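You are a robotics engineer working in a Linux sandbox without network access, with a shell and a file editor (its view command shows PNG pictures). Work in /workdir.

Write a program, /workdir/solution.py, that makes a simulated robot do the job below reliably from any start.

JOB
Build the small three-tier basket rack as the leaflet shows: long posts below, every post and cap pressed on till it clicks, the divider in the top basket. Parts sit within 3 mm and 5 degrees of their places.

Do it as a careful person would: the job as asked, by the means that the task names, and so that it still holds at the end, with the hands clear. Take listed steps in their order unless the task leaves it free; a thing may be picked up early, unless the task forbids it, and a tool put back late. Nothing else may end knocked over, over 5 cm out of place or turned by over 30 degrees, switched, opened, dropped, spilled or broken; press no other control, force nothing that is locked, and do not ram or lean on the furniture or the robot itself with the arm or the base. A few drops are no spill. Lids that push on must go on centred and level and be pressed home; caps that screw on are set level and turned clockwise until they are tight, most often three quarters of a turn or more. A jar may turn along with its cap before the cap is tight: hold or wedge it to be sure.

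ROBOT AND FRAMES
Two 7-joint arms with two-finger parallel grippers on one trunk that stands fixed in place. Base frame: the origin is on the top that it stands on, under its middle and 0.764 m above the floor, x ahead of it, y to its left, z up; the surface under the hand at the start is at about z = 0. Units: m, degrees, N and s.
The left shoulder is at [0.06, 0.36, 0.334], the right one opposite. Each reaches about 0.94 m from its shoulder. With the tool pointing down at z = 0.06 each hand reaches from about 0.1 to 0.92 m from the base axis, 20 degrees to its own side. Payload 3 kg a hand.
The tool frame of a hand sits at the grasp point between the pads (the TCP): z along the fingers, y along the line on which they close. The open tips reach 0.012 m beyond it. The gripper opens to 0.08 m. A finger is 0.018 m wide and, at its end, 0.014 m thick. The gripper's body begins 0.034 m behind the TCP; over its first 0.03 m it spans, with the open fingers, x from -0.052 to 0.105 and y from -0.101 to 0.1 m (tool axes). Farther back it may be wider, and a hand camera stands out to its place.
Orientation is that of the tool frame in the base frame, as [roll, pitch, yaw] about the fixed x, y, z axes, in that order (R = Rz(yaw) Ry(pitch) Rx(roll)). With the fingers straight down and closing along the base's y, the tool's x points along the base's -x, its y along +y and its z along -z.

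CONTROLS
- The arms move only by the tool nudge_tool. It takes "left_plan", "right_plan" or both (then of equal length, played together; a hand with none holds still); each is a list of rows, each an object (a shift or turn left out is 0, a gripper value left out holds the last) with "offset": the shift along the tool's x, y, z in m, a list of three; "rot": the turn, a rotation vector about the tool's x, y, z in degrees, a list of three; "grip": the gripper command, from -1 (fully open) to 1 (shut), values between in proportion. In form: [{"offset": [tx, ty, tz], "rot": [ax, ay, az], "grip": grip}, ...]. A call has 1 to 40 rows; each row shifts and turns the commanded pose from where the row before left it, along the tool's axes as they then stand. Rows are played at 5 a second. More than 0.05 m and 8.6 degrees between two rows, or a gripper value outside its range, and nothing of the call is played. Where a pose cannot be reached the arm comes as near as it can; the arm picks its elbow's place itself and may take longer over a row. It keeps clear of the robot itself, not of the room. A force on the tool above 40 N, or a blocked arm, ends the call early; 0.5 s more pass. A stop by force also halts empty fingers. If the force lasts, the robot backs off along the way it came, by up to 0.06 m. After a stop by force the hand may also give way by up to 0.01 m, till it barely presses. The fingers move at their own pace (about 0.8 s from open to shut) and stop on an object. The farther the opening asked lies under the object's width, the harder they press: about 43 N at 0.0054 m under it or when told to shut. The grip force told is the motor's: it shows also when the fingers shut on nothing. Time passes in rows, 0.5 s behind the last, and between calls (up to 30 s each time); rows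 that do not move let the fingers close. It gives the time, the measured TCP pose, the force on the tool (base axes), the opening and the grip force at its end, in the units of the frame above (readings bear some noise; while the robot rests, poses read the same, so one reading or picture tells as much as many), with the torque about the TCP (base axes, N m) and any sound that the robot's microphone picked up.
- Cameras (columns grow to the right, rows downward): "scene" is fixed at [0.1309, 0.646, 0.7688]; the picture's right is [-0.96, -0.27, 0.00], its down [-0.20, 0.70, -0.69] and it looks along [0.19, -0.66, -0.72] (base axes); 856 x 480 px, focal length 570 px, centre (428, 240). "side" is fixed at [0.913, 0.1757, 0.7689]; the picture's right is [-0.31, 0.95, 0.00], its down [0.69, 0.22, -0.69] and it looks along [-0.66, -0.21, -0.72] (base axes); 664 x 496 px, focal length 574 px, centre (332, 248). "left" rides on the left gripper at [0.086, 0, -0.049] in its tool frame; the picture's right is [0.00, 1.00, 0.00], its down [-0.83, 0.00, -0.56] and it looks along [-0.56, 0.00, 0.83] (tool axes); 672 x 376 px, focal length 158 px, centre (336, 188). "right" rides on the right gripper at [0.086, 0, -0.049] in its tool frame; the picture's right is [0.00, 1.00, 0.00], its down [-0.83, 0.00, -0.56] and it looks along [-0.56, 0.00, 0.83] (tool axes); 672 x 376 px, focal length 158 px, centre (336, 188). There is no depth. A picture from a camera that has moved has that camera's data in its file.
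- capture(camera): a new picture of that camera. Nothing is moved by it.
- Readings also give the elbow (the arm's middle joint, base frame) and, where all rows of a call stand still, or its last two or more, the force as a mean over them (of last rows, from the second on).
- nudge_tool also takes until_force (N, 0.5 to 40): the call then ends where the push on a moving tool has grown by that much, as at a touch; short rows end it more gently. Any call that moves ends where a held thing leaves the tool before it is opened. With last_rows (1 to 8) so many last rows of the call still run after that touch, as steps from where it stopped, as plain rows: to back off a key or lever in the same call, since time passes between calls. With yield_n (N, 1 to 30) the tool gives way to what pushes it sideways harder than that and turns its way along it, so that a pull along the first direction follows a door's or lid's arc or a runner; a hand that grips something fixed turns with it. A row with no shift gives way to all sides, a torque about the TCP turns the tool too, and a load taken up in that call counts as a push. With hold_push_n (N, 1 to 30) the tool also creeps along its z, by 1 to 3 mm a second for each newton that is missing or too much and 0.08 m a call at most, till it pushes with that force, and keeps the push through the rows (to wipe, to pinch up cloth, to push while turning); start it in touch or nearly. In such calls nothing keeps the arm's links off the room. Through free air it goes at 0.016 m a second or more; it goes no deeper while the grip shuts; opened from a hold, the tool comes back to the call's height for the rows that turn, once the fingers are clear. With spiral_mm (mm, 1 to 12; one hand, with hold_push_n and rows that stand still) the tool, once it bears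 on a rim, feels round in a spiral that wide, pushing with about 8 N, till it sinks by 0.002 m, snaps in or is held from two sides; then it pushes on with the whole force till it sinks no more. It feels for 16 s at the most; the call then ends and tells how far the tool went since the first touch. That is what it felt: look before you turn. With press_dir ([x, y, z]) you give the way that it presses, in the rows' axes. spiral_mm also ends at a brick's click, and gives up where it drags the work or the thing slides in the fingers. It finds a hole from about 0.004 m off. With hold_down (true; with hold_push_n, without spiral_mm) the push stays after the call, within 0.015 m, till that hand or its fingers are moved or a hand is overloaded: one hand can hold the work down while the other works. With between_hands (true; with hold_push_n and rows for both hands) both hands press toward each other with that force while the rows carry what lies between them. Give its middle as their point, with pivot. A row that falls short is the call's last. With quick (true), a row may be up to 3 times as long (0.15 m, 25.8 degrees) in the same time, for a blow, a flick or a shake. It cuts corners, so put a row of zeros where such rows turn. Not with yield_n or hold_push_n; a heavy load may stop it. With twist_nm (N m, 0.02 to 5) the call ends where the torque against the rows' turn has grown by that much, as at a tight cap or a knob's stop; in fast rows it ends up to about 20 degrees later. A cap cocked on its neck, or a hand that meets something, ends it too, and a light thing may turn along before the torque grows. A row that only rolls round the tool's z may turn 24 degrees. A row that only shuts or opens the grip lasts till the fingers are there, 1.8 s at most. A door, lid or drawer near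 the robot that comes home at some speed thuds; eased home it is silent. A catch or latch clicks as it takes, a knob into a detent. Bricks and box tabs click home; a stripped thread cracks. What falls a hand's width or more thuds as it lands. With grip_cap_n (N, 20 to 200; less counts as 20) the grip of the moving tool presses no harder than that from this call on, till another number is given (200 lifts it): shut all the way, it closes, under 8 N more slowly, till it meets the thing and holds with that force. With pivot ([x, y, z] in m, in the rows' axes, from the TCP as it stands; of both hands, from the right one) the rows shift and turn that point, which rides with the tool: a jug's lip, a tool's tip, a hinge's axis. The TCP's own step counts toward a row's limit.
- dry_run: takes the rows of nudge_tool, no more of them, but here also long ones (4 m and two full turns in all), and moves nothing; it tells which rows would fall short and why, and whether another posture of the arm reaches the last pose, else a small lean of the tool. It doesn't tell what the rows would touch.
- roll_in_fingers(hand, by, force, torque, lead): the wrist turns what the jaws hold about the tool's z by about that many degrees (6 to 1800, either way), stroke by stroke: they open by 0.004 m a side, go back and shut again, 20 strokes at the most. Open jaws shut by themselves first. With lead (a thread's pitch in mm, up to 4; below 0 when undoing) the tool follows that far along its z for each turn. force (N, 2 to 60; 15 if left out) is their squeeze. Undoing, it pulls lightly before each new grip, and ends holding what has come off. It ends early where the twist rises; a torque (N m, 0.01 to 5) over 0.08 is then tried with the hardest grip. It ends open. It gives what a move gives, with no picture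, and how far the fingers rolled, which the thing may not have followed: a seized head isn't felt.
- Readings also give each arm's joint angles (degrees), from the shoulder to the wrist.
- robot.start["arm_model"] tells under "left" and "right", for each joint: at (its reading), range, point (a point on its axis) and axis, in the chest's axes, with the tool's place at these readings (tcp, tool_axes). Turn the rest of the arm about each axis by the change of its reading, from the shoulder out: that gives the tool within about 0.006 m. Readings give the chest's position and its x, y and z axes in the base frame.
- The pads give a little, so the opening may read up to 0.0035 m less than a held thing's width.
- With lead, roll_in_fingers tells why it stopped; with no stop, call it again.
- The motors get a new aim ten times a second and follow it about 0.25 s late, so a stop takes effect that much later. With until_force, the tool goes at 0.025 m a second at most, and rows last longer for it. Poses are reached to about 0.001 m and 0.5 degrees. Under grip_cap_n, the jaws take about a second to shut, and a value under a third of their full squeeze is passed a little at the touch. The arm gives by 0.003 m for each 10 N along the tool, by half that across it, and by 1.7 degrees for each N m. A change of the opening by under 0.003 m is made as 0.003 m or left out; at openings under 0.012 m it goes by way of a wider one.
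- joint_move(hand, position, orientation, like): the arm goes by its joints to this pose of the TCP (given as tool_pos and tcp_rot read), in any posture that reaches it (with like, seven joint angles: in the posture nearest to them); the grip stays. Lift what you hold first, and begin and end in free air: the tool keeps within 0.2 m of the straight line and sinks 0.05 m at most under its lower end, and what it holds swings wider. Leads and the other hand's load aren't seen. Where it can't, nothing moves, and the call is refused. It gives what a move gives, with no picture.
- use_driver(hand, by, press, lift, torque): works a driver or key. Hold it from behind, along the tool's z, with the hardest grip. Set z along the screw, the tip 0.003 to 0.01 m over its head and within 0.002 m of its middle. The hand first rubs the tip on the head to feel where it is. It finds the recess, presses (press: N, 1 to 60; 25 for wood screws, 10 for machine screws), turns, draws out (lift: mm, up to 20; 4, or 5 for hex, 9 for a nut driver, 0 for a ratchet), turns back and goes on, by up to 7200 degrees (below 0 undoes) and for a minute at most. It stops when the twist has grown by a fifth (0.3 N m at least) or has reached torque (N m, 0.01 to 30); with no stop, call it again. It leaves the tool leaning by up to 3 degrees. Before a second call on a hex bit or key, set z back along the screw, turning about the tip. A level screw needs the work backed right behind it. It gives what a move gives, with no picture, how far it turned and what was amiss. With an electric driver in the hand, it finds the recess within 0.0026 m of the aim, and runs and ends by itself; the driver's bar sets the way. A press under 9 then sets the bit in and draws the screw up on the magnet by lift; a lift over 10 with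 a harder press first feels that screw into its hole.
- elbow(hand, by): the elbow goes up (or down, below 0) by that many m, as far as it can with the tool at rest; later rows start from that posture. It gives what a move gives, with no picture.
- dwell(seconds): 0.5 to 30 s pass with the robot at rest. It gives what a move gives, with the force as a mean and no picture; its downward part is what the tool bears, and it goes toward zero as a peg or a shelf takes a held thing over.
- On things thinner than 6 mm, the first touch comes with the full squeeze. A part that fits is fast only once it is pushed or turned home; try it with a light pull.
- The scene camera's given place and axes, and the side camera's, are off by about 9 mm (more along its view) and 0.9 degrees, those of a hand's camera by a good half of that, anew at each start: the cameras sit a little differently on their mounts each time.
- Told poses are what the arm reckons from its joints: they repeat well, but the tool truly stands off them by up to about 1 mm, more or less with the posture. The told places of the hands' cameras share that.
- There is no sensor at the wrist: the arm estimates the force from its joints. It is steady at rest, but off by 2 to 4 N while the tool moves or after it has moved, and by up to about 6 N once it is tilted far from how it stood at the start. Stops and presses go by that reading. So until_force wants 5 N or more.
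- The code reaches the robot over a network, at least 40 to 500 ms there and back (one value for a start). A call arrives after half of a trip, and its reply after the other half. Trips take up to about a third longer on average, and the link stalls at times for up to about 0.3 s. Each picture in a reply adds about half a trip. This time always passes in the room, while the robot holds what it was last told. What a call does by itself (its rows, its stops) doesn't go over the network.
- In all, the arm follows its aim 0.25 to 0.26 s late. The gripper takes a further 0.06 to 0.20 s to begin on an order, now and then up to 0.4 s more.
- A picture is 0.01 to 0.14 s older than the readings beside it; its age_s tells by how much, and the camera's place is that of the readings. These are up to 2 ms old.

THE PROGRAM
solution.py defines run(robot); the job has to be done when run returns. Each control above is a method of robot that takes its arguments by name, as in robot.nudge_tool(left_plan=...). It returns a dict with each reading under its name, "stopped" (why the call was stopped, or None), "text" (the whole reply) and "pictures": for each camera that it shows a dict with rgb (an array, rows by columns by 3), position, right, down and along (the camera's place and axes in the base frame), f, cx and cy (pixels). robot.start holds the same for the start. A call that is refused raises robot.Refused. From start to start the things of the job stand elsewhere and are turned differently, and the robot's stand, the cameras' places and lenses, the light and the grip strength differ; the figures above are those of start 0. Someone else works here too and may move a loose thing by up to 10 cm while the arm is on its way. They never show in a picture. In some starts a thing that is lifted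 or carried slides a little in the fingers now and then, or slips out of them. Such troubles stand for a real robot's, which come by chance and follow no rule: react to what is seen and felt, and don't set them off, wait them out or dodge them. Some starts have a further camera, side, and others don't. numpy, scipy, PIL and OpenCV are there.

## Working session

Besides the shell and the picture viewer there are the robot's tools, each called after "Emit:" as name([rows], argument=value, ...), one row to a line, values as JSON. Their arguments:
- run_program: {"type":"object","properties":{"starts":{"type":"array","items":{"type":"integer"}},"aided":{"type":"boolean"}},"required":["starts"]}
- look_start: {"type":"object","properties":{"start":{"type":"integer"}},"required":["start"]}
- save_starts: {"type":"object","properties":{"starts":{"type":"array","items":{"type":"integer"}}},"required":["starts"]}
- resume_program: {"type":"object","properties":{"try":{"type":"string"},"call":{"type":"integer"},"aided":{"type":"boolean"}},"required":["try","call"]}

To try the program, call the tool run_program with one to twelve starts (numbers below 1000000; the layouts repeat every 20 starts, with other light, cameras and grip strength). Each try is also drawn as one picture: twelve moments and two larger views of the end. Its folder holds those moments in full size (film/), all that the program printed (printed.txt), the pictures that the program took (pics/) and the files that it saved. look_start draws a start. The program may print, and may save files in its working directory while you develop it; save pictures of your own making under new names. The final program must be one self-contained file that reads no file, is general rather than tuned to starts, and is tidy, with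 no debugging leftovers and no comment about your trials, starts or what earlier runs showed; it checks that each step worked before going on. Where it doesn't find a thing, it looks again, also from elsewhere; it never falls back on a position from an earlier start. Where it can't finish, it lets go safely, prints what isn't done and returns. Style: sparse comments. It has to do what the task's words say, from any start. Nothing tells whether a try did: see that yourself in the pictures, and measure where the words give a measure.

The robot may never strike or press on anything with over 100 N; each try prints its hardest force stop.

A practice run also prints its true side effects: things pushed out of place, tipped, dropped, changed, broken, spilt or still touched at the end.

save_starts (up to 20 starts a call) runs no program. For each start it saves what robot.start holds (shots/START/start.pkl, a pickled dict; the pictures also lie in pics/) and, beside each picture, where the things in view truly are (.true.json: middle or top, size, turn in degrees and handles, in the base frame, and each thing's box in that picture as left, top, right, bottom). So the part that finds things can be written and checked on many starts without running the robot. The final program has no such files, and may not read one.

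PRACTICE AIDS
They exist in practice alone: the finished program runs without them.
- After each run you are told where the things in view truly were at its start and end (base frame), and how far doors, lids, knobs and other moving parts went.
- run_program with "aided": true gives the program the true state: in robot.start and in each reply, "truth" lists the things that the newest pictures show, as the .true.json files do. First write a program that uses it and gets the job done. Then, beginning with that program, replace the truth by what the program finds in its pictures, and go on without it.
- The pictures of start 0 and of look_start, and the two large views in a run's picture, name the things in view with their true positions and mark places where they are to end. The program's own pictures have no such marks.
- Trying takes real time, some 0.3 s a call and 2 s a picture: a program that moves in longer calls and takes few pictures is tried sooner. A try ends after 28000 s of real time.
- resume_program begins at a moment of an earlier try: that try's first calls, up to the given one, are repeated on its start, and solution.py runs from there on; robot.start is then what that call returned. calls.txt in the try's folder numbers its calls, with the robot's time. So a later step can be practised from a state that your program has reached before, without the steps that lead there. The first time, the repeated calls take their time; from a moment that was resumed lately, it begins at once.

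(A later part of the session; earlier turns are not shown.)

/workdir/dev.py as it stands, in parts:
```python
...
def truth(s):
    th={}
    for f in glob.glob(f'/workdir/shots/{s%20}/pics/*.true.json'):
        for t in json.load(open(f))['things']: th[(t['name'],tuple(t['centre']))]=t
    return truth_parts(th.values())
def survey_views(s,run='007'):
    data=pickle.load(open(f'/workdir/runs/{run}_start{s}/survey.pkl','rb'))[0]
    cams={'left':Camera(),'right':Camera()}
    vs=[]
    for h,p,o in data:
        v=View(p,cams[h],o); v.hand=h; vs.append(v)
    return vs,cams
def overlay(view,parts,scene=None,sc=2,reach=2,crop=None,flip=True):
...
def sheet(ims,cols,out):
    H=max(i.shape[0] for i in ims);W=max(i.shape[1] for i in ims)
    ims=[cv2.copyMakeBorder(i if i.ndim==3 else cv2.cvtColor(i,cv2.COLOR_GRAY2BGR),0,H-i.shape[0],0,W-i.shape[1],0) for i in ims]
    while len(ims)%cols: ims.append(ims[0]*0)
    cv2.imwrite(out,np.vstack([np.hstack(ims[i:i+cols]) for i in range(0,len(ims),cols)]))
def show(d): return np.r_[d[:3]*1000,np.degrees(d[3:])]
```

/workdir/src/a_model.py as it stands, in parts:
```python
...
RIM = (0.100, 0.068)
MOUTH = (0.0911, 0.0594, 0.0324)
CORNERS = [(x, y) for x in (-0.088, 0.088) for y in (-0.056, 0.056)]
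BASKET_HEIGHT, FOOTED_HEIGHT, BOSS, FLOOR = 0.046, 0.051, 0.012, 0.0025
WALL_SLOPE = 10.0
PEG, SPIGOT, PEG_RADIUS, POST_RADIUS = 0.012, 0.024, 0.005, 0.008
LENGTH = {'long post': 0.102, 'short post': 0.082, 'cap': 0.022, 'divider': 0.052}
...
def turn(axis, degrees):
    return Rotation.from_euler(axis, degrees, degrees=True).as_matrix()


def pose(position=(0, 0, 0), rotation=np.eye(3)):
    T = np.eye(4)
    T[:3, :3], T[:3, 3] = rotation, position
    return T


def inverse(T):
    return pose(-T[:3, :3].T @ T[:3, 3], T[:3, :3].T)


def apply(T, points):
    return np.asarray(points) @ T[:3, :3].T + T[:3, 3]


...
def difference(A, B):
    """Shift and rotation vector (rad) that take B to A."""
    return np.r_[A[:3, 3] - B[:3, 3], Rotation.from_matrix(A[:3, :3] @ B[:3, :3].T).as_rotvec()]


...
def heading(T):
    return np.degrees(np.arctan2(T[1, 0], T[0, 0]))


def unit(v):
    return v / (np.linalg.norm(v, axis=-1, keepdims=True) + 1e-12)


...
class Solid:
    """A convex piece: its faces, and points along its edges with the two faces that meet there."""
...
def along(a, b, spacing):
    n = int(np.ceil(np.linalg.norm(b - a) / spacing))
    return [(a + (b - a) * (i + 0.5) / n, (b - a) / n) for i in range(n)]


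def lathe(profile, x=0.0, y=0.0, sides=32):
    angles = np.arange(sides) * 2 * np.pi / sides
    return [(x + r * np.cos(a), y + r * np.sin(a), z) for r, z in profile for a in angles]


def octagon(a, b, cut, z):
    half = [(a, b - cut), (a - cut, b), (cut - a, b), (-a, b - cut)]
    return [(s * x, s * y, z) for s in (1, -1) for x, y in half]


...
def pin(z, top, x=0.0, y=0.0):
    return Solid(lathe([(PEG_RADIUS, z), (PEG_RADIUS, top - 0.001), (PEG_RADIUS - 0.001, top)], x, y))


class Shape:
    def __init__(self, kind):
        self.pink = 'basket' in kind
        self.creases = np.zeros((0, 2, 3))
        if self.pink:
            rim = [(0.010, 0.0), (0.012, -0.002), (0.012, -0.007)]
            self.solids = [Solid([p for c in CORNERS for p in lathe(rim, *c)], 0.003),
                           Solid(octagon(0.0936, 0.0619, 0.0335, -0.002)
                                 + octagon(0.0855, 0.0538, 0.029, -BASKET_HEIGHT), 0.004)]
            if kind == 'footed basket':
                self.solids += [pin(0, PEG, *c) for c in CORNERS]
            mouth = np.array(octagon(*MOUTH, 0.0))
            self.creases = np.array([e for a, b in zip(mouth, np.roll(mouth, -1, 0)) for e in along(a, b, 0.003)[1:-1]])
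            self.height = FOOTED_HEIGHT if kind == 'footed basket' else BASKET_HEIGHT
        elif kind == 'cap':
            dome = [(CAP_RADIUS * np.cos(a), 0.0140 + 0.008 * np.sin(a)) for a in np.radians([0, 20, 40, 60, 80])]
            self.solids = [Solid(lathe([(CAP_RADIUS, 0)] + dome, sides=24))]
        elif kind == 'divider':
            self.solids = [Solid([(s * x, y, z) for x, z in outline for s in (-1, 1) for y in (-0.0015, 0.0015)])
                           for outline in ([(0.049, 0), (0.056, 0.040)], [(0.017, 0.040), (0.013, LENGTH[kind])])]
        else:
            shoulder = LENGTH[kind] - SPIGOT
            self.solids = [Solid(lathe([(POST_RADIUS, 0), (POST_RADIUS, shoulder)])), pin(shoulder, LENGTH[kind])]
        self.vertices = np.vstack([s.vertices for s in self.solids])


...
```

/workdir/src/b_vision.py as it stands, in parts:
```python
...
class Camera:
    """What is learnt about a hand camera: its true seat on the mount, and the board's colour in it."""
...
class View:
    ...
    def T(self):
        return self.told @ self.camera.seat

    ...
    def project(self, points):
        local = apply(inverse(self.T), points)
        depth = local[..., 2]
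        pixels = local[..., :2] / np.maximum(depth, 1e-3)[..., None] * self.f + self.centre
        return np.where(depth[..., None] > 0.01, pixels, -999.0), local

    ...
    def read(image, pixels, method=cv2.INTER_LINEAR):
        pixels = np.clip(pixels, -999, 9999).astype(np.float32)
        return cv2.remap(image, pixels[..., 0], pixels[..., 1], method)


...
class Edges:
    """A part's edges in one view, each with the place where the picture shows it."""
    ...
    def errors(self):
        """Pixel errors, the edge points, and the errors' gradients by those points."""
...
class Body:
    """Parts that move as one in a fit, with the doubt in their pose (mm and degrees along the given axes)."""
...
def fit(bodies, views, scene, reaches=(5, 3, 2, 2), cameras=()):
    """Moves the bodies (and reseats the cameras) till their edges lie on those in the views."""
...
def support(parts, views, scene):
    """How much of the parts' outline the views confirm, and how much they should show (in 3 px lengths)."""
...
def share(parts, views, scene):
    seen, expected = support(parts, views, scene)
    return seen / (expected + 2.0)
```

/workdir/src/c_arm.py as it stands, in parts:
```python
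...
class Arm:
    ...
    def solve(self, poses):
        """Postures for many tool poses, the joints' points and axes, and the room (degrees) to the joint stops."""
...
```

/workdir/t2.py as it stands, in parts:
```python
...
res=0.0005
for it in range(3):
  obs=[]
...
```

```bash
cd /workdir && cat > u3.py <<'EOF'
from dev import *
def rms(P,vs,S):
    E=[Edges(v,p,S,2) for p in P for v in vs]
    e=np.concatenate([x.errors()[0] for x in E]); w=np.concatenate([x.weight for x in E]); o=np.concatenate([x.outer for x in E])
    f=lambda m:(round(float((w*e)[m].sum()/w[m].sum()),2),round(float(np.sqrt((w*np.minimum(e*e,2))[m].sum()/w[m].sum())),2))
    return f(o),f(~o)
for s in (2,16):
    vs,cams=survey_views(s); P=truth(s); T0=[p.T.copy() for p in P]
    B=[p for p in P if p.shape.pink]
    fit([Body([b],(10,10,3,1,1,5)) for b in B],vs,P,(8,5,3,2,2),list(cams.values()))
    for v in vs:
        r0=rms(B,[v],P); old=v.T.copy()
        c=Camera(); c.seat=v.camera.seat.copy(); v.camera=c
        fit([Body([b],(.01,)*6) for b in B],[v],P,(3,2,2),[c])
        X=pose((0.37,0,0.05)); 
        print(v.hand,r0,rms(B,[v],P),show(difference(v.T,old)))
    if s==2: sheet([overlay(v,P,sc=2) for v in (vs[4],vs[7])],1,'v/m.png')
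EOF
python3 u3.py
```

```text
left ((0.26, 0.65), (-0.07, 0.55)) ((0.16, 0.59), (-0.01, 0.61)) [-0.75  0.74  0.53 -0.13 -0.1  -0.07]
left ((0.19, 0.51), (0.17, 0.42)) ((0.21, 0.46), (0.2, 0.46)) [ 1.33  0.75  0.29 -0.17  0.27 -0.15]
left ((0.19, 0.63), (0.08, 0.47)) ((0.18, 0.61), (0.04, 0.51)) [ 0.57 -0.36 -0.1   0.13  0.06 -0.05]
left ((0.13, 0.7), (-0.04, 0.57)) ((0.11, 0.68), (0.09, 0.37)) [0.91 0.17 0.18 0.06 0.09 0.02]
left ((0.32, 0.72), (-0.11, 0.47)) ((0.36, 0.63), (0.09, 0.52)) [ 0.51  0.67 -0.44  0.    0.17 -0.02]
left ((0.11, 0.66), (0.21, 0.69)) ((0.17, 0.57), (0.24, 0.5)) [ 0.51  0.56  0.02 -0.05 -0.    0.02]
left ((0.14, 0.65), (0.01, 0.38)) ((0.12, 0.53), (0.08, 0.35)) [-0.44  0.39  0.1   0.02 -0.05 -0.03]
left ((0.24, 0.71), (0.17, 0.66)) ((0.26, 0.72), (0.27, 0.66)) [-0.15  0.13 -0.13  0.01 -0.1   0.02]
right ((0.18, 0.54), (0.24, 0.46)) ((0.24, 0.56), (0.18, 0.4)) [ 0.45 -0.49  0.21  0.09  0.09 -0.01]
right ((0.38, 0.68), (0.19, 0.61)) ((0.44, 0.58), (0.26, 0.65)) [ 2.05 -1.06 -0.47  0.17  0.57 -0.06]
right ((0.04, 0.59), (0.18, 0.54)) ((0.13, 0.58), (0.08, 0.4)) [-0.08 -0.06 -0.53 -0.    0.04  0.11]
right ((0.14, 0.66), (0.1, 0.57)) ((0.17, 0.58), (0.05, 0.51)) [-0.15 -1.22  0.7   0.15 -0.04 -0.09]
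right ((0.28, 0.7), (-0.12, 0.49)) ((0.06, 0.46), (0.06, 0.66)) [ 0.48 -0.25  0.43 -0.14  0.23 -0.  ]
right ((0.18, 0.61), (0.4, 0.67)) ((0.25, 0.62), (0.29, 0.53)) [-0.39 -0.34 -0.37  0.05 -0.15 -0.04]
right ((0.1, 0.51), (0.15, 0.37)) ((0.09, 0.52), (0.13, 0.29)) [ 0.16 -0.2  -0.04 -0.01  0.03  0.04]
right ((0.21, 0.73), (0.2, 0.66)) ((0.09, 0.65), (0.18, 0.66)) [ 0.1  -0.27  0.43 -0.    0.15 -0.08]
left ((0.27, 0.57), (0.15, 0.47)) ((0.3, 0.58), (0.12, 0.43)) [ 0.02  0.17  0.01 -0.03 -0.02  0.  ]
left ((0.4, 0.62), (0.04, 0.51)) ((0.33, 0.5), (0.12, 0.47)) [ 1.51  1.39 -0.44 -0.26  0.38  0.03]
left ((0.3, 0.68), (0.02, 0.45)) ((0.19, 0.63), (0.1, 0.46)) [ 0.68  0.07  0.28  0.02  0.13 -0.01]
left ((0.31, 0.66), (0.01, 0.37)) ((0.23, 0.59), (0.11, 0.42)) [ 0.92 -0.14 -0.34  0.04  0.24 -0.03]
left ((0.37, 0.63), (-0.08, 0.62)) ((0.43, 0.63), (-0.02, 0.6)) [ 0.56  0.22 -0.93 -0.04  0.23  0.01]
left ((0.27, 0.67), (0.14, 0.33)) ((0.21, 0.61), (0.18, 0.41)) [ 0.51 -0.21  0.29  0.01  0.17  0.02]
left ((0.25, 0.55), (0.03, 0.36)) ((0.23, 0.51), (0.06, 0.36)) [ 0.28  0.23 -0.    0.    0.1   0.01]
left ((0.32, 0.77), (0.09, 0.47)) ((0.33, 0.76), (0.05, 0.43)) [ 0.28  0.27 -0.35 -0.05 -0.07  0.03]
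right ((0.41, 0.74), (0.12, 0.48)) ((0.27, 0.54), (0.22, 0.46)) [ 0.56 -0.57  1.58  0.23  0.1  -0.03]
right ((0.44, 0.6), (-0.03, 0.34)) ((0.16, 0.31), (0.16, 0.46)) [-2.4   1.87  1.54 -0.54 -0.66  0.16]
right ((0.27, 0.59), (-0.1, 0.43)) ((0.17, 0.52), (0.01, 0.47)) [ 0.09 -0.02  0.71  0.07 -0.01 -0.03]
right ((0.19, 0.66), (0.06, 0.44)) ((0.22, 0.59), (0.06, 0.47)) [-0.01  0.22 -0.69 -0.14  0.1   0.  ]
right ((0.22, 0.55), (0.12, 0.45)) ((0.21, 0.57), (0.02, 0.42)) [ 0.27  0.54 -0.47 -0.12  0.14  0.02]
right ((0.29, 0.66), (0.21, 0.59)) ((0.25, 0.55), (0.25, 0.55)) [-0.69  0.05 -0.01 -0.06 -0.25 -0.02]
right ((0.23, 0.54), (0.08, 0.37)) ((0.23, 0.52), (0.09, 0.37)) [ 0.31  0.17  0.   -0.01  0.06 -0.02]
right ((0.24, 0.73), (0.33, 0.76)) ((0.25, 0.73), (0.12, 0.49)) [-0.07 -0.02 -0.36 -0.15  0.08  0.03]
```

View /workdir/v/m.png

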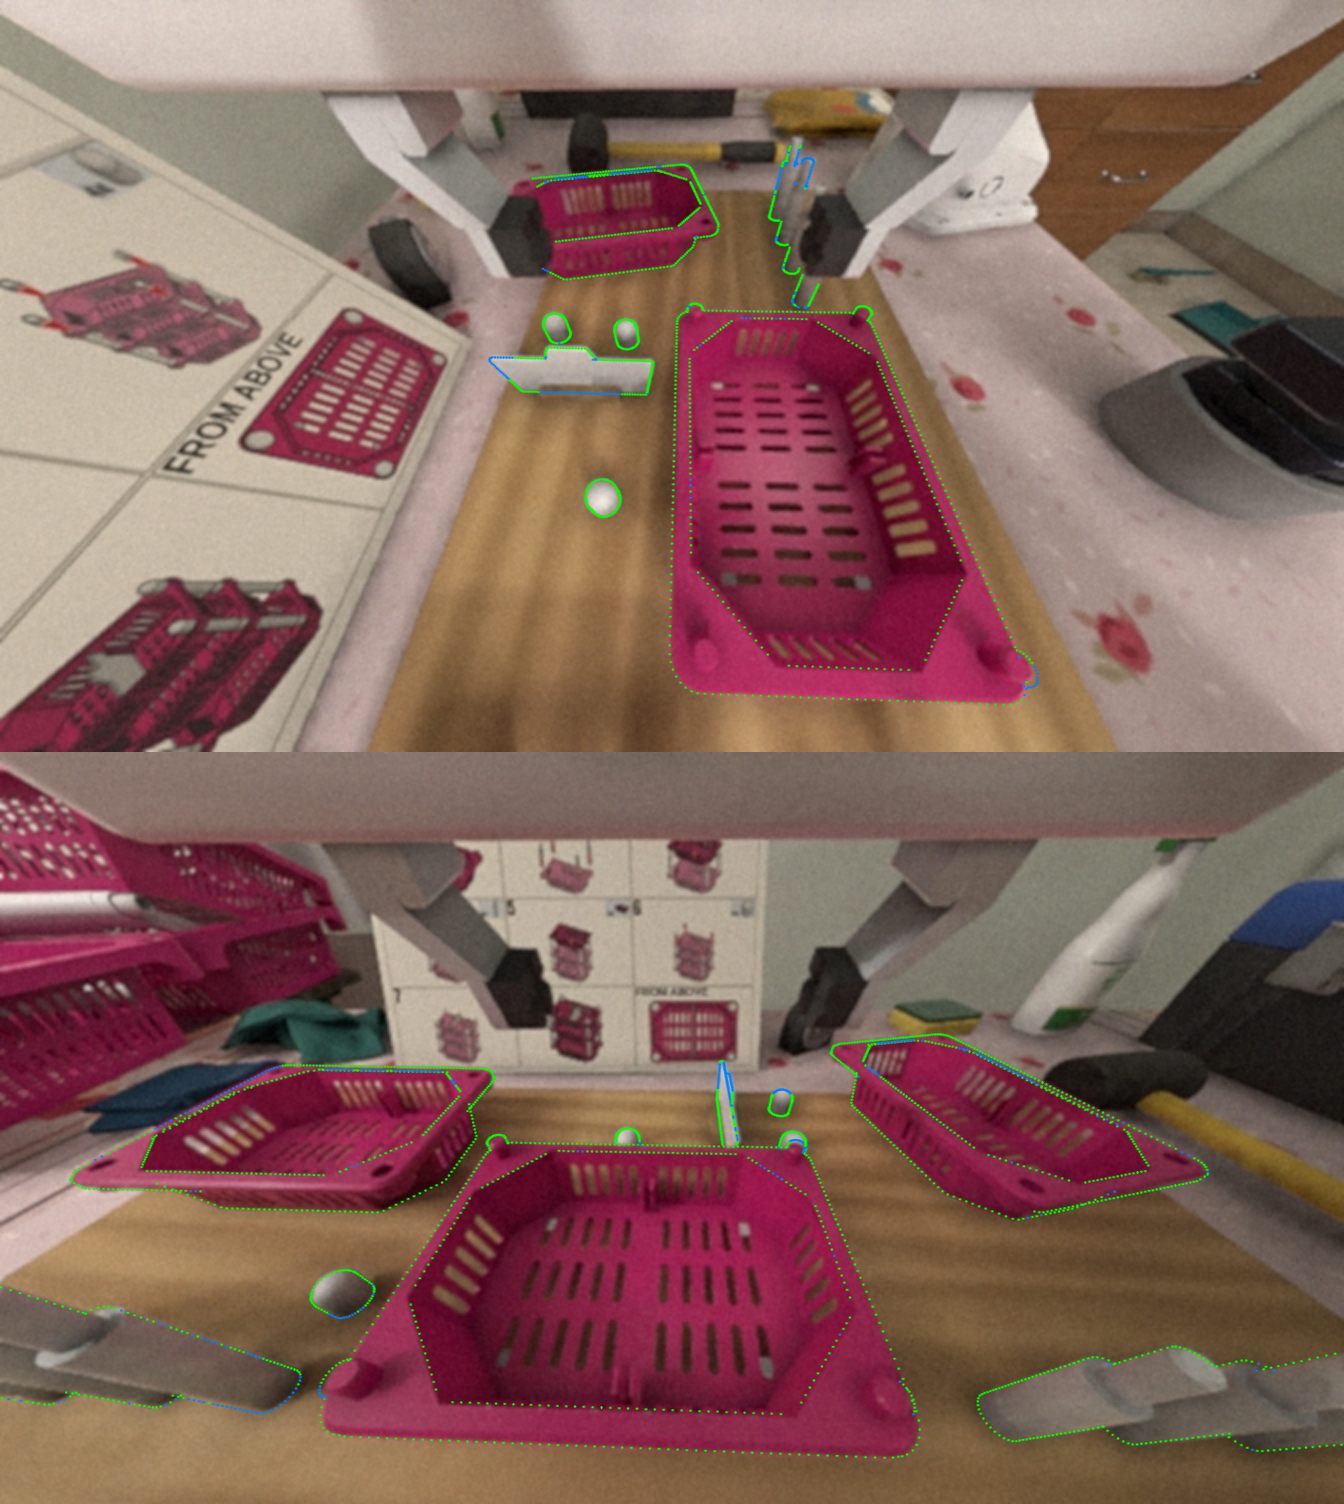

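```bash
cd /workdir && cat > u4.py <<'EOF'
from dev import *
ims=[]
for s in (0,2,12,16):
    vs,cams=survey_views(s); P=truth(s)
    B=[p for p in P if p.shape.pink]
    fit([Body([b],(10,10,3,1,1,5)) for b in B],vs,P,(8,5,3,2,2),list(cams.values()))
    F=[p for p in P if p.kind=='footed basket'][0]
    for v in (vs[4],vs[7]):
        c=[apply(F.T,(*c,0)) for c in CORNERS]; c=[x for x in c if v.read(v.free,v.project(x)[0][None,None])[0,0]>0]
        c.sort(key=lambda x:np.linalg.norm(x-v.T[:3,3]))
        for x in c[:2]: ims.append(overlay(v,P,sc=6,crop=(x,28)))
sheet(ims,4,'v/m.png')
EOF
python3 u4.py
```

```text
(no output)
```

View /workdir/v/m.png

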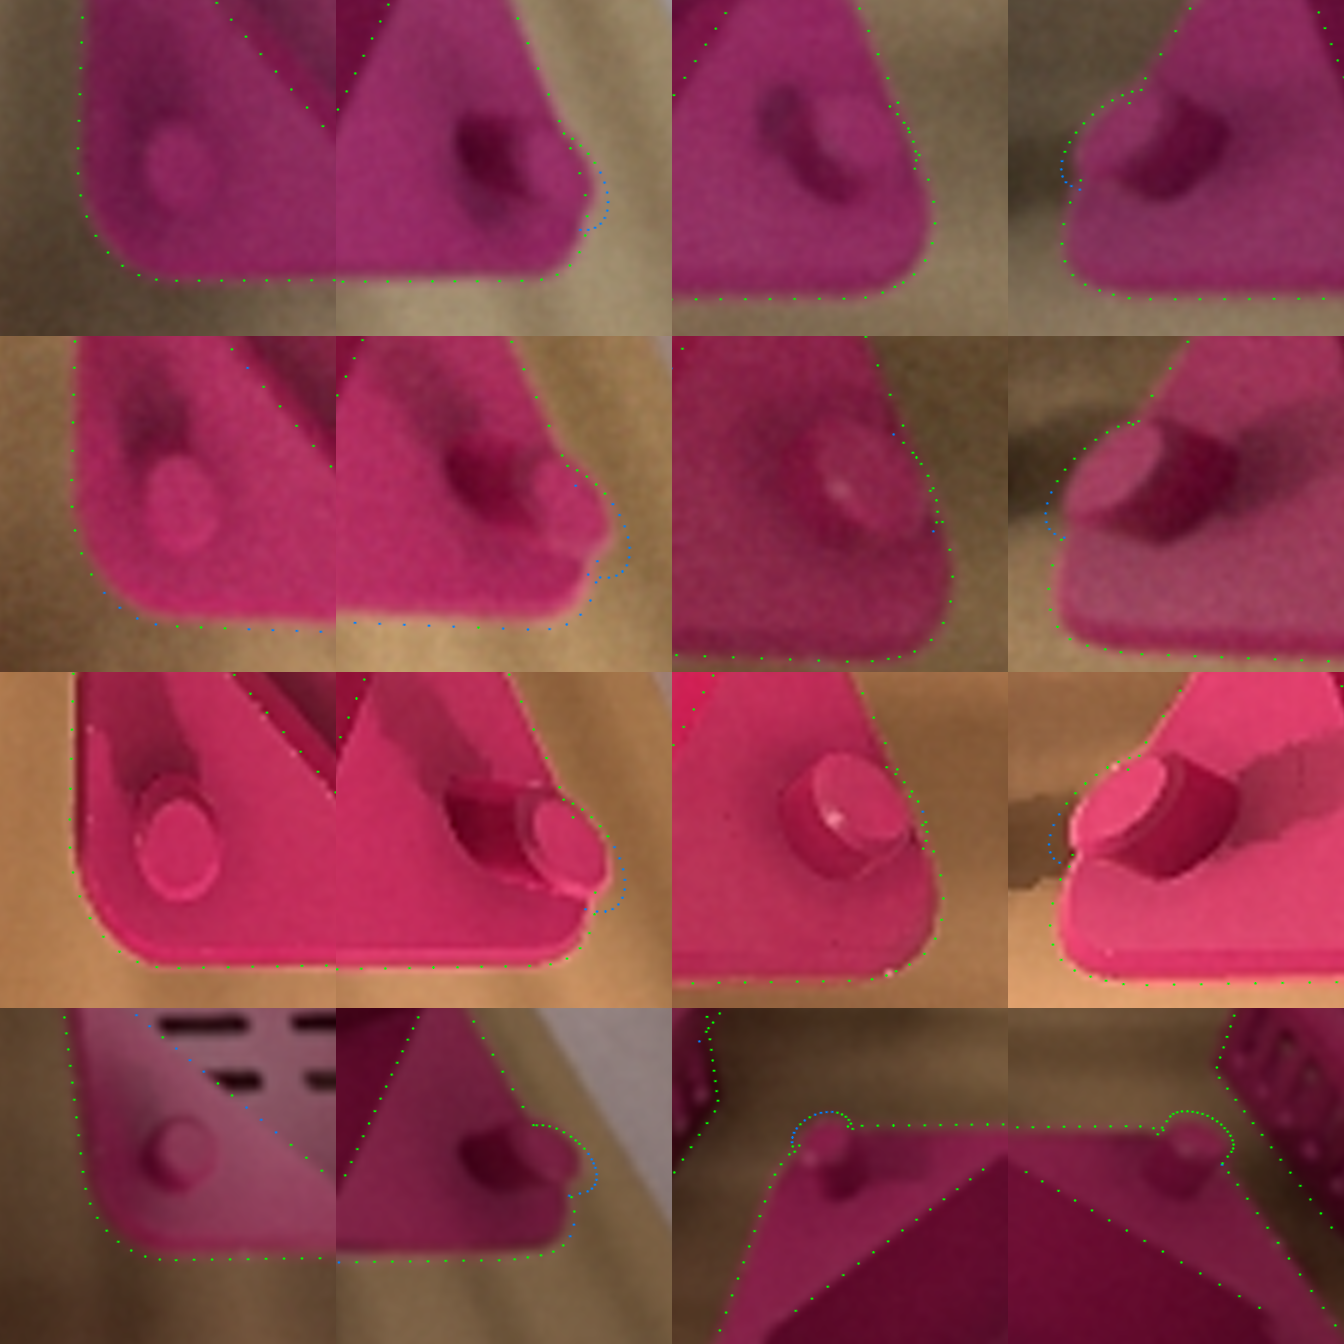

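```bash
cd /workdir && cat >> dev.py <<'EOF'
def rectify(view,T,half=(0.02,0.02),res=0.0001,grid=0.005):
    xs=np.arange(-half[0],half[0]+res/2,res); ys=np.arange(-half[1],half[1]+res/2,res)
    X,Y=np.meshgrid(xs,ys); px=view.project(apply(T,np.stack([X,Y,0*X],-1)))[0]
    im=np.clip(view.read(view.rgb,px,cv2.INTER_CUBIC),0,255)[...,::-1].astype(np.uint8).copy()
    if grid:
        for x in np.arange(-round(half[0]/grid),round(half[0]/grid)+1)*grid:
            for y in np.arange(-round(half[1]/grid),round(half[1]/grid)+1)*grid:
                cv2.circle(im,(int(round((x+half[0])/res)),int(round((y+half[1])/res))),2 if x==0 and y==0 else 1,(255,255,0),-1)
    return im
EOF
cat > u4.py <<'EOF'
from dev import *
ims=[]
for s in (12,):
    vs,cams=survey_views(s); P=truth(s)
    B=[p for p in P if p.shape.pink]
    fit([Body([b],(10,10,3,1,1,5)) for b in B],vs,P,(8,5,3,2,2),list(cams.values()))
    F=[p for p in P if p.kind=='footed basket'][0]
    for v in (vs[4],vs[7],vs[12],vs[15]):
        c=[c for c in CORNERS if v.read(v.free,v.project(apply(F.T,(*c,0)))[0][None,None])[0,0]>0]
        c.sort(key=lambda x:np.linalg.norm(apply(F.T,(*x,0))-v.T[:3,3]))
        for x in c[:2]:
          for z in (0,0.012):
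            im=rectify(v,F.T@pose((*x,z)),(0.016,0.016)); cv2.putText(im,f'{x} {z} {(apply(inverse(F.T),v.T[:3,3])*1000).round()}',(2,12),0,0.4,(255,255,255)); ims.append(im)
sheet(ims,4,'v/m.png')
EOF
python3 u4.py
```

```text
(no output)
```

View /workdir/v/m.png

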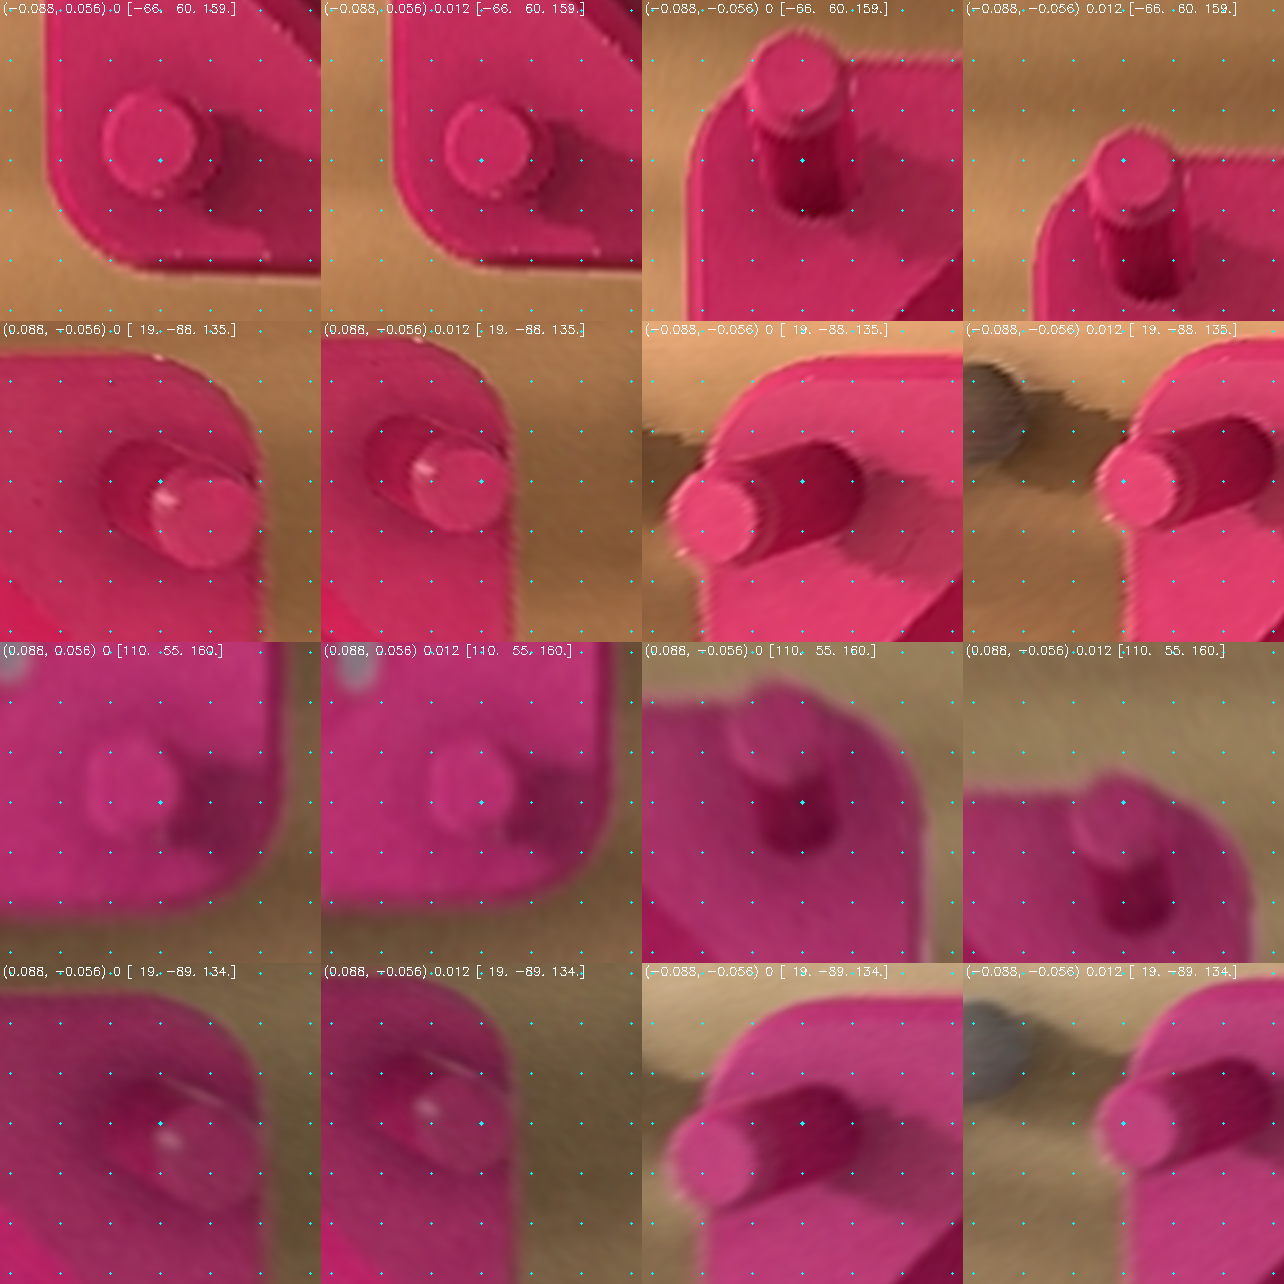

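```bash
cd /workdir && cat > u5.py <<'EOF'
from dev import *
th=dict(cx=87,cy=55,ax=100,ay=68,cr=12,ch=1.5,chz=1.5,sk=7,mx=91.1,my=59.4,mc=32.4,tx=93.6,ty=61.9,tc=33.5,bx=85.5,by=53.8,bc=29,bz=46,pr=5,pt=3.8,pz=2,ph=12)
def build(t):
    t={k:v/1000 for k,v in t.items()}; out={}
    for kind in ('basket','footed basket'):
        S=Shape(kind); r=t['cr']
        rim=[(r-t['ch'],0),(r,-t['chz']),(r,-t['sk'])]
        S.solids=[Solid([p for sx in(1,-1) for sy in (1,-1) for p in lathe(rim,sx*(t['ax']-r),sy*(t['ay']-r))],0.003),
            Solid(octagon(t['tx'],t['ty'],t['tc'],-0.002)+octagon(t['bx'],t['by'],t['bc'],-t['bz']),0.004)]
        if kind=='footed basket':
            S.solids+=[Solid(lathe([(t['pr'],0),(t['pr'],t['ph']-t['pz']),(t['pt'],t['ph'])],sx*t['cx'],sy*t['cy'])) for sx in(1,-1) for sy in (1,-1)]
        m=np.array(octagon(t['mx'],t['my'],t['mc'],0.0))
        S.creases=np.array([e for a, b in zip(m, np.roll(m, -1, 0)) for e in along(a, b, 0.003)[1:-1]])
        out[kind]=S
    return out
def use(P,S):
    for p in P:
        if p.kind in S: p.shape=S[p.kind]
D=[]
for s in (0,2,9,12,16,18):
    vs,cams=survey_views(s); P=truth(s); B=[p for p in P if p.shape.pink]; use(P,build(th))
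    fit([Body([b],(10,10,3,1,1,5)) for b in B],vs,P,(8,5,3,2,2),list(cams.values()))
    for b in B: b.T=pose((*b.T[:2,3],0.060 if b.kind[0]=='f' else 0.055),turn('z',heading(b.T)))
    for v in vs:
        c=Camera(); c.seat=v.camera.seat.copy(); v.camera=c
    D.append((vs,P,B))
from scipy.spatial import cKDTree
keys=list(th); prior=dict(th)
for it in range(5):
    S=build(th); SP=[build({**th,k:th[k]+0.3}) for k in keys]
    H=np.eye(len(keys))*2.0; g=2.0*np.array([th[k]-prior[k] for k in keys]); tot=[0,0]; sw=[]
    for vs,P,B in D:
        use(P,S)
        fit([Body([b],(3,3,.01,.01,.01,1)) for b in B],vs,P,(2,2),[v.camera for v in vs])
        n=len(keys); N=n+2+6*len(vs); A=np.zeros((N,N)); bb=np.zeros(N)
        for iv,v in enumerate(vs):
          for p in B:
            e=Edges(v,p,P,2)
            if not len(e.points): continue
            err,pts,grad=e.errors(); nl=unit(grad@p.T[:3,:3]); gl=np.linalg.norm(grad,axis=1)
            own=np.argmin([abs((e.points@s.faces[:,:3].T+s.faces[:,3]).max(1)) for s in p.shape.solids],0)
            J=np.zeros((len(err),N))
            for k,S2 in enumerate(SP):
                d=np.zeros(len(err))
                for i,(s1,s2) in enumerate(zip(p.shape.solids,S2[p.kind].solids)):
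                    m=(own==i)&e.outer
                    if m.any():
                        near=lambda s:np.where(np.linalg.norm(s.vertices[None]-e.points[m][:,None],axis=2)<1,nl[m]@s.vertices.T,-9).max(1)
                        d[m]=near(s2)-near(s1)
                m=~e.outer
                if m.any():
                    c2=S2[p.kind].creases; j=cKDTree(c2[:,0]).query(e.points[m])[1]; dd=c2[j,0]-e.points[m]; t=unit(c2[j,1]); dd-=t*(dd*t).sum(1)[:,None]
                    d[m]=(dd*nl[m]).sum(1)
                J[:,k]=d*gl/0.3
            J[:,n+(v.hand=='left')]=e.outer
            J[:,n+2+6*iv:n+8+6*iv]=np.c_[grad*1e-3,np.cross(pts-v.T[:3,3],grad)*0.005]
            w=e.weight/(1+(err/0.7)**2); A+=J.T@(J*w[:,None]); bb+=J.T@(w*err); tot[0]+=(e.weight*np.minimum(err**2,2)).sum(); tot[1]+=e.weight.sum()
        A[n:,n:]+=np.eye(N-n)*3
        K=np.linalg.solve(A[n:,n:],A[n:,:n]); H+=A[:n,:n]-A[:n,n:]@K; g+=bb[:n]-K.T@bb[n:]
        sw.append(-np.linalg.solve(A[n:,n:],bb[n:])[:2])
    step=-np.linalg.solve(H,g)
    for k,d in zip(keys,step): th[k]+=float(d)
    print(it,round(np.sqrt(tot[0]/tot[1]),3),{k:round(v,1) for k,v in th.items()},np.ravel(sw),flush=True)
print(dict(zip(keys,(0.5*np.sqrt(np.diag(np.linalg.inv(H)))).round(2).tolist())))
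EOF
time python3 u5.py
```

```text
0 0.654 {'cx': 86.9, 'cy': 54.9, 'ax': 99.5, 'ay': 67.5, 'cr': 12.2, 'ch': 1.8, 'chz': 1.5, 'sk': 7.6, 'mx': 91.2, 'my': 59.4, 'mc': 32.4, 'tx': 94.1, 'ty': 62.3, 'tc': 33.8, 'bx': 85.4, 'by': 53.7, 'bc': 27.5, 'bz': 45.4, 'pr': 4.9, 'pt': 4.1, 'pz': 1.1, 'ph': 11.5} [-0.38 -0.4  -0.35 -0.34 -0.25 -0.36 -0.33 -0.28 -0.33 -0.39 -0.34 -0.35]
1 0.497 {'cx': 86.9, 'cy': 54.9, 'ax': 99.3, 'ay': 67.4, 'cr': 12.4, 'ch': 2.0, 'chz': 1.6, 'sk': 7.6, 'mx': 91.2, 'my': 59.4, 'mc': 32.4, 'tx': 94.2, 'ty': 62.3, 'tc': 33.9, 'bx': 85.4, 'by': 53.7, 'bc': 27.1, 'bz': 45.2, 'pr': 4.8, 'pt': 3.9, 'pz': 0.8, 'ph': 11.7} [-0.17 -0.2  -0.15 -0.16 -0.09 -0.16 -0.14 -0.07 -0.13 -0.18 -0.14 -0.15]
2 0.465 {'cx': 86.9, 'cy': 54.9, 'ax': 99.3, 'ay': 67.3, 'cr': 12.5, 'ch': 2.2, 'chz': 1.8, 'sk': 7.5, 'mx': 91.2, 'my': 59.4, 'mc': 32.4, 'tx': 94.3, 'ty': 62.3, 'tc': 33.9, 'bx': 85.4, 'by': 53.7, 'bc': 27.0, 'bz': 45.2, 'pr': 4.7, 'pt': 3.2, 'pz': 1.2, 'ph': 11.9} [-0.09 -0.13 -0.07 -0.08 -0.01 -0.08 -0.07 -0.   -0.05 -0.1  -0.05 -0.07]
3 0.457 {'cx': 86.9, 'cy': 54.9, 'ax': 99.3, 'ay': 67.3, 'cr': 12.6, 'ch': 2.3, 'chz': 1.8, 'sk': 7.3, 'mx': 91.2, 'my': 59.4, 'mc': 32.4, 'tx': 94.3, 'ty': 62.2, 'tc': 33.8, 'bx': 85.5, 'by': 53.7, 'bc': 27.0, 'bz': 45.1, 'pr': 4.7, 'pt': 3.2, 'pz': 1.2, 'ph': 11.8} [-0.06 -0.09 -0.03 -0.05  0.02 -0.04 -0.04  0.02 -0.02 -0.07 -0.02 -0.03]
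4 0.454 {'cx': 86.9, 'cy': 54.9, 'ax': 99.3, 'ay': 67.3, 'cr': 12.6, 'ch': 2.4, 'chz': 1.9, 'sk': 7.2, 'mx': 91.2, 'my': 59.4, 'mc': 32.4, 'tx': 94.3, 'ty': 62.1, 'tc': 33.8, 'bx': 85.5, 'by': 53.7, 'bc': 27.0, 'bz': 45.1, 'pr': 4.7, 'pt': 3.1, 'pz': 1.2, 'ph': 11.8} [-0.04 -0.08 -0.02 -0.03  0.04 -0.02 -0.03  0.04 -0.   -0.05  0.   -0.01]
{'cx': 0.05, 'cy': 0.04, 'ax': 0.02, 'ay': 0.02, 'cr': 0.05, 'ch': 0.04, 'chz': 0.02, 'sk': 0.04, 'mx': 0.02, 'my': 0.01, 'mc': 0.02, 'tx': 0.06, 'ty': 0.05, 'tc': 0.21, 'bx': 0.04, 'by': 0.04, 'bc': 0.06, 'bz': 0.06, 'pr': 0.04, 'pt': 0.24, 'pz': 0.19, 'ph': 0.18}
real	1m14.933s
user	2m3.348s
sys	0m0.626s
```

```bash
cd /workdir && python3 - <<'EOF'
s=open('u5.py').read()
s=s.replace("th=dict(cx=87,cy=55,ax=100,ay=68,cr=12,ch=1.5,chz=1.5,sk=7,mx=91.1,my=59.4,mc=32.4,tx=93.6,ty=61.9,tc=33.5,bx=85.5,by=53.8,bc=29,bz=46,pr=5,pt=3.8,pz=2,ph=12)",
"th=dict(cx=87,cy=55,ax=99.5,ay=67.5,cr=12.5,ch=2.2,chz=1.8,sk=7.2,mx=91.2,my=59.4,mc=32.4,tx=94.3,ty=62.2,tc=33.8,bx=85.5,by=53.7,bc=27,bz=45.2,pr=4.8,pt=3.6,pz=1.5,ph=12)")
s=s.replace("""    for v in vs:
        c=Camera(); c.seat=v.camera.seat.copy(); v.camera=c
""","")
s=s.replace("[v.camera for v in vs])","[vs[0].camera,vs[-1].camera])")
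s=s.replace("N=n+2+6*len(vs)","N=n+2+6*len(vs)+12+9")
s=s.replace("J[:,n+2+6*iv:n+8+6*iv]=np.c_[grad*1e-3,np.cross(pts-v.T[:3,3],grad)*0.005]",
"""J[:,n+2+6*iv:n+8+6*iv]=np.c_[grad*0.5e-3,np.cross(pts-v.T[:3,3],grad)*0.001]
            k=N-21+6*(v.hand=='left'); ax=v.T[:3,:3]; J[:,k:k+6]=np.c_[grad@ax*1e-2,np.cross(pts-v.T[:3,3],grad)@ax*0.02]
            k=N-9+3*B.index(p); J[:,k:k+3]=np.c_[grad[:,:2]*3e-3,np.cross(pts-p.T[:3,3],grad)[:,2]*0.01]""")
s=s.replace("for it in range(5)","for it in range(3)")
s+="""
for (vs,P,B),s in zip(D,(0,2,9,12,16,18)):
    print(s,[show(difference(a.T,b.T))[[0,1,5]] for a,b in zip(P,truth(s)) if a.shape.pink])
"""
open('u6.py','w').write(s)
EOF
time python3 u6.py
```

```text
0 0.548 {'cx': 87.1, 'cy': 55.0, 'ax': 99.6, 'ay': 67.5, 'cr': 12.7, 'ch': 2.4, 'chz': 1.9, 'sk': 7.2, 'mx': 91.3, 'my': 59.5, 'mc': 32.4, 'tx': 94.4, 'ty': 62.2, 'tc': 33.8, 'bx': 85.6, 'by': 53.7, 'bc': 26.9, 'bz': 45.4, 'pr': 4.7, 'pt': 3.5, 'pz': 1.2, 'ph': 11.9} [-0.11 -0.15 -0.03 -0.03  0.07 -0.07 -0.05 -0.02 -0.04 -0.1  -0.02 -0.02]
1 0.531 {'cx': 87.1, 'cy': 55.0, 'ax': 99.6, 'ay': 67.6, 'cr': 12.7, 'ch': 2.4, 'chz': 2.0, 'sk': 7.2, 'mx': 91.4, 'my': 59.5, 'mc': 32.4, 'tx': 94.5, 'ty': 62.2, 'tc': 33.8, 'bx': 85.7, 'by': 53.7, 'bc': 26.9, 'bz': 45.4, 'pr': 4.7, 'pt': 3.3, 'pz': 1.2, 'ph': 11.9} [-0.08 -0.12 -0.   -0.01  0.04 -0.05 -0.03  0.01 -0.02 -0.08  0.01 -0.  ]
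2 0.526 {'cx': 87.2, 'cy': 55.0, 'ax': 99.6, 'ay': 67.6, 'cr': 12.7, 'ch': 2.5, 'chz': 2.0, 'sk': 7.2, 'mx': 91.4, 'my': 59.5, 'mc': 32.4, 'tx': 94.5, 'ty': 62.2, 'tc': 33.9, 'bx': 85.7, 'by': 53.7, 'bc': 26.9, 'bz': 45.4, 'pr': 4.7, 'pt': 3.3, 'pz': 1.2, 'ph': 11.8} [-0.07 -0.11  0.   -0.    0.04 -0.05 -0.02  0.02 -0.01 -0.07  0.02  0.01]
{'cx': 0.05, 'cy': 0.04, 'ax': 0.02, 'ay': 0.02, 'cr': 0.05, 'ch': 0.04, 'chz': 0.03, 'sk': 0.04, 'mx': 0.02, 'my': 0.01, 'mc': 0.02, 'tx': 0.06, 'ty': 0.05, 'tc': 0.21, 'bx': 0.05, 'by': 0.04, 'bc': 0.07, 'bz': 0.06, 'pr': 0.05, 'pt': 0.23, 'pz': 0.19, 'ph': 0.18}
0 [array([0.78, 0.63, 0.01]), array([ 0.62,  0.14, -0.07]), array([0.66, 1.  , 0.05])]
2 [array([-0.07,  0.04,  0.35]), array([ 1.11, -0.59,  0.27]), array([-0.39, -1.68,  0.02])]
9 [array([-0.46,  0.07,  0.02]), array([-0.44,  0.18, -0.04]), array([-0.58,  0.34, -0.29])]
12 [array([-0.31,  1.04,  0.07]), array([-0.48,  0.74, -0.53]), array([-0.25,  1.21, -0.34])]
16 [array([-0.76, -0.12,  0.16]), array([-0.56,  0.02, -0.05]), array([-0.59,  0.02,  0.1 ])]
18 [array([ 0.2 , -0.27,  0.09]), array([-0.24, -0.32, -0.06]), array([ 0.26, -0.28, -0.12])]
real	0m50.991s
user	1m17.695s
sys	0m0.599s
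```

```bash
cd /workdir && python3 - <<'EOF'
s=open('src/a_model.py').read()
s=s.replace("MOUTH = (0.0911, 0.0594, 0.0324)","MOUTH = (0.0914, 0.0595, 0.0324)")
s=s.replace("(-0.088, 0.088) for y in (-0.056, 0.056)","(-0.087, 0.087) for y in (-0.055, 0.055)")
s=s.replace("rim = [(0.010, 0.0), (0.012, -0.002), (0.012, -0.007)]","rim = [(0.0101, 0.0), (0.0126, -0.002), (0.0126, -0.0072)]")
s=s.replace("octagon(0.0936, 0.0619, 0.0335, -0.002)","octagon(0.0945, 0.0622, 0.0338, -0.002)")
s=s.replace("octagon(0.0855, 0.0538, 0.029, -BASKET_HEIGHT)","octagon(0.0857, 0.0537, 0.027, -0.0454)")
s=s.replace("0.012, 0.024, 0.005, 0.008","0.012, 0.024, 0.0048, 0.008")
s=s.replace("(PEG_RADIUS, top - 0.001), (PEG_RADIUS - 0.001, top)","(PEG_RADIUS, top - 0.0015), (PEG_RADIUS - 0.0012, top)")
open('src/a_model.py','w').write(s)
EOF
cat > u4.py <<'EOF'
from dev import *
ims=[]
for s in (12,):
    vs,cams=survey_views(s); P=truth(s)
    B=[p for p in P if p.shape.pink]
    fit([Body([b],(10,10,3,1,1,5)) for b in B],vs,P,(8,5,3,2,2),list(cams.values()))
    for p in P:
        if not p.shape.pink:
            T=p.T.copy(); fit([Body([p],(3,3,.01,.01,.01,3 if p.kind=='divider' else .01))],vs,P,(3,2,2)); print(p.kind,show(difference(p.T,T)),round(share([p],vs,P),2))
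    for kind,n in (('long post',4),('short post',4),('cap',4),('divider',4)):
        c=[(support([p],[v],P)[1],i,j) for i,p in enumerate(P) if p.kind==kind for j,v in enumerate(vs)]
        c.sort(reverse=True)
        for _,i,j in c[:n]:
            sc=8 if kind=='cap' else 3 if kind!='divider' else 2
            ims.append(overlay(vs[j],[P[i]],P,sc=sc,crop=(P[i].middle,168//sc)))
sheet(ims,4,'v/m.png')
EOF
python3 u4.py
```

```text
divider [-0.84  1.22  0.    0.    0.    0.09] 0.68
long post [-0.26  1.2   0.    0.    0.   -0.  ] 0.59
long post [-0.74  1.06  0.    0.   -0.    0.  ] 0.62
long post [-1.    1.52  0.    0.   -0.   -0.  ] 0.54
long post [-0.92  1.45  0.    0.    0.    0.  ] 0.48
short post [-0.39  0.89  0.   -0.    0.    0.  ] 0.64
short post [-0.4   0.92  0.   -0.   -0.    0.  ] 0.59
short post [-0.54  0.83  0.   -0.    0.   -0.  ] 0.6
short post [-0.32  0.9   0.   -0.    0.   -0.  ] 0.55
cap [-0.47  1.7   0.   -0.   -0.   -0.  ] 0.69
cap [-0.53  1.87  0.   -0.    0.   -0.  ] 0.69
cap [-0.47  1.68  0.   -0.   -0.    0.  ] 0.53
cap [ 0.    1.14  0.   -0.    0.    0.  ] 0.77
```

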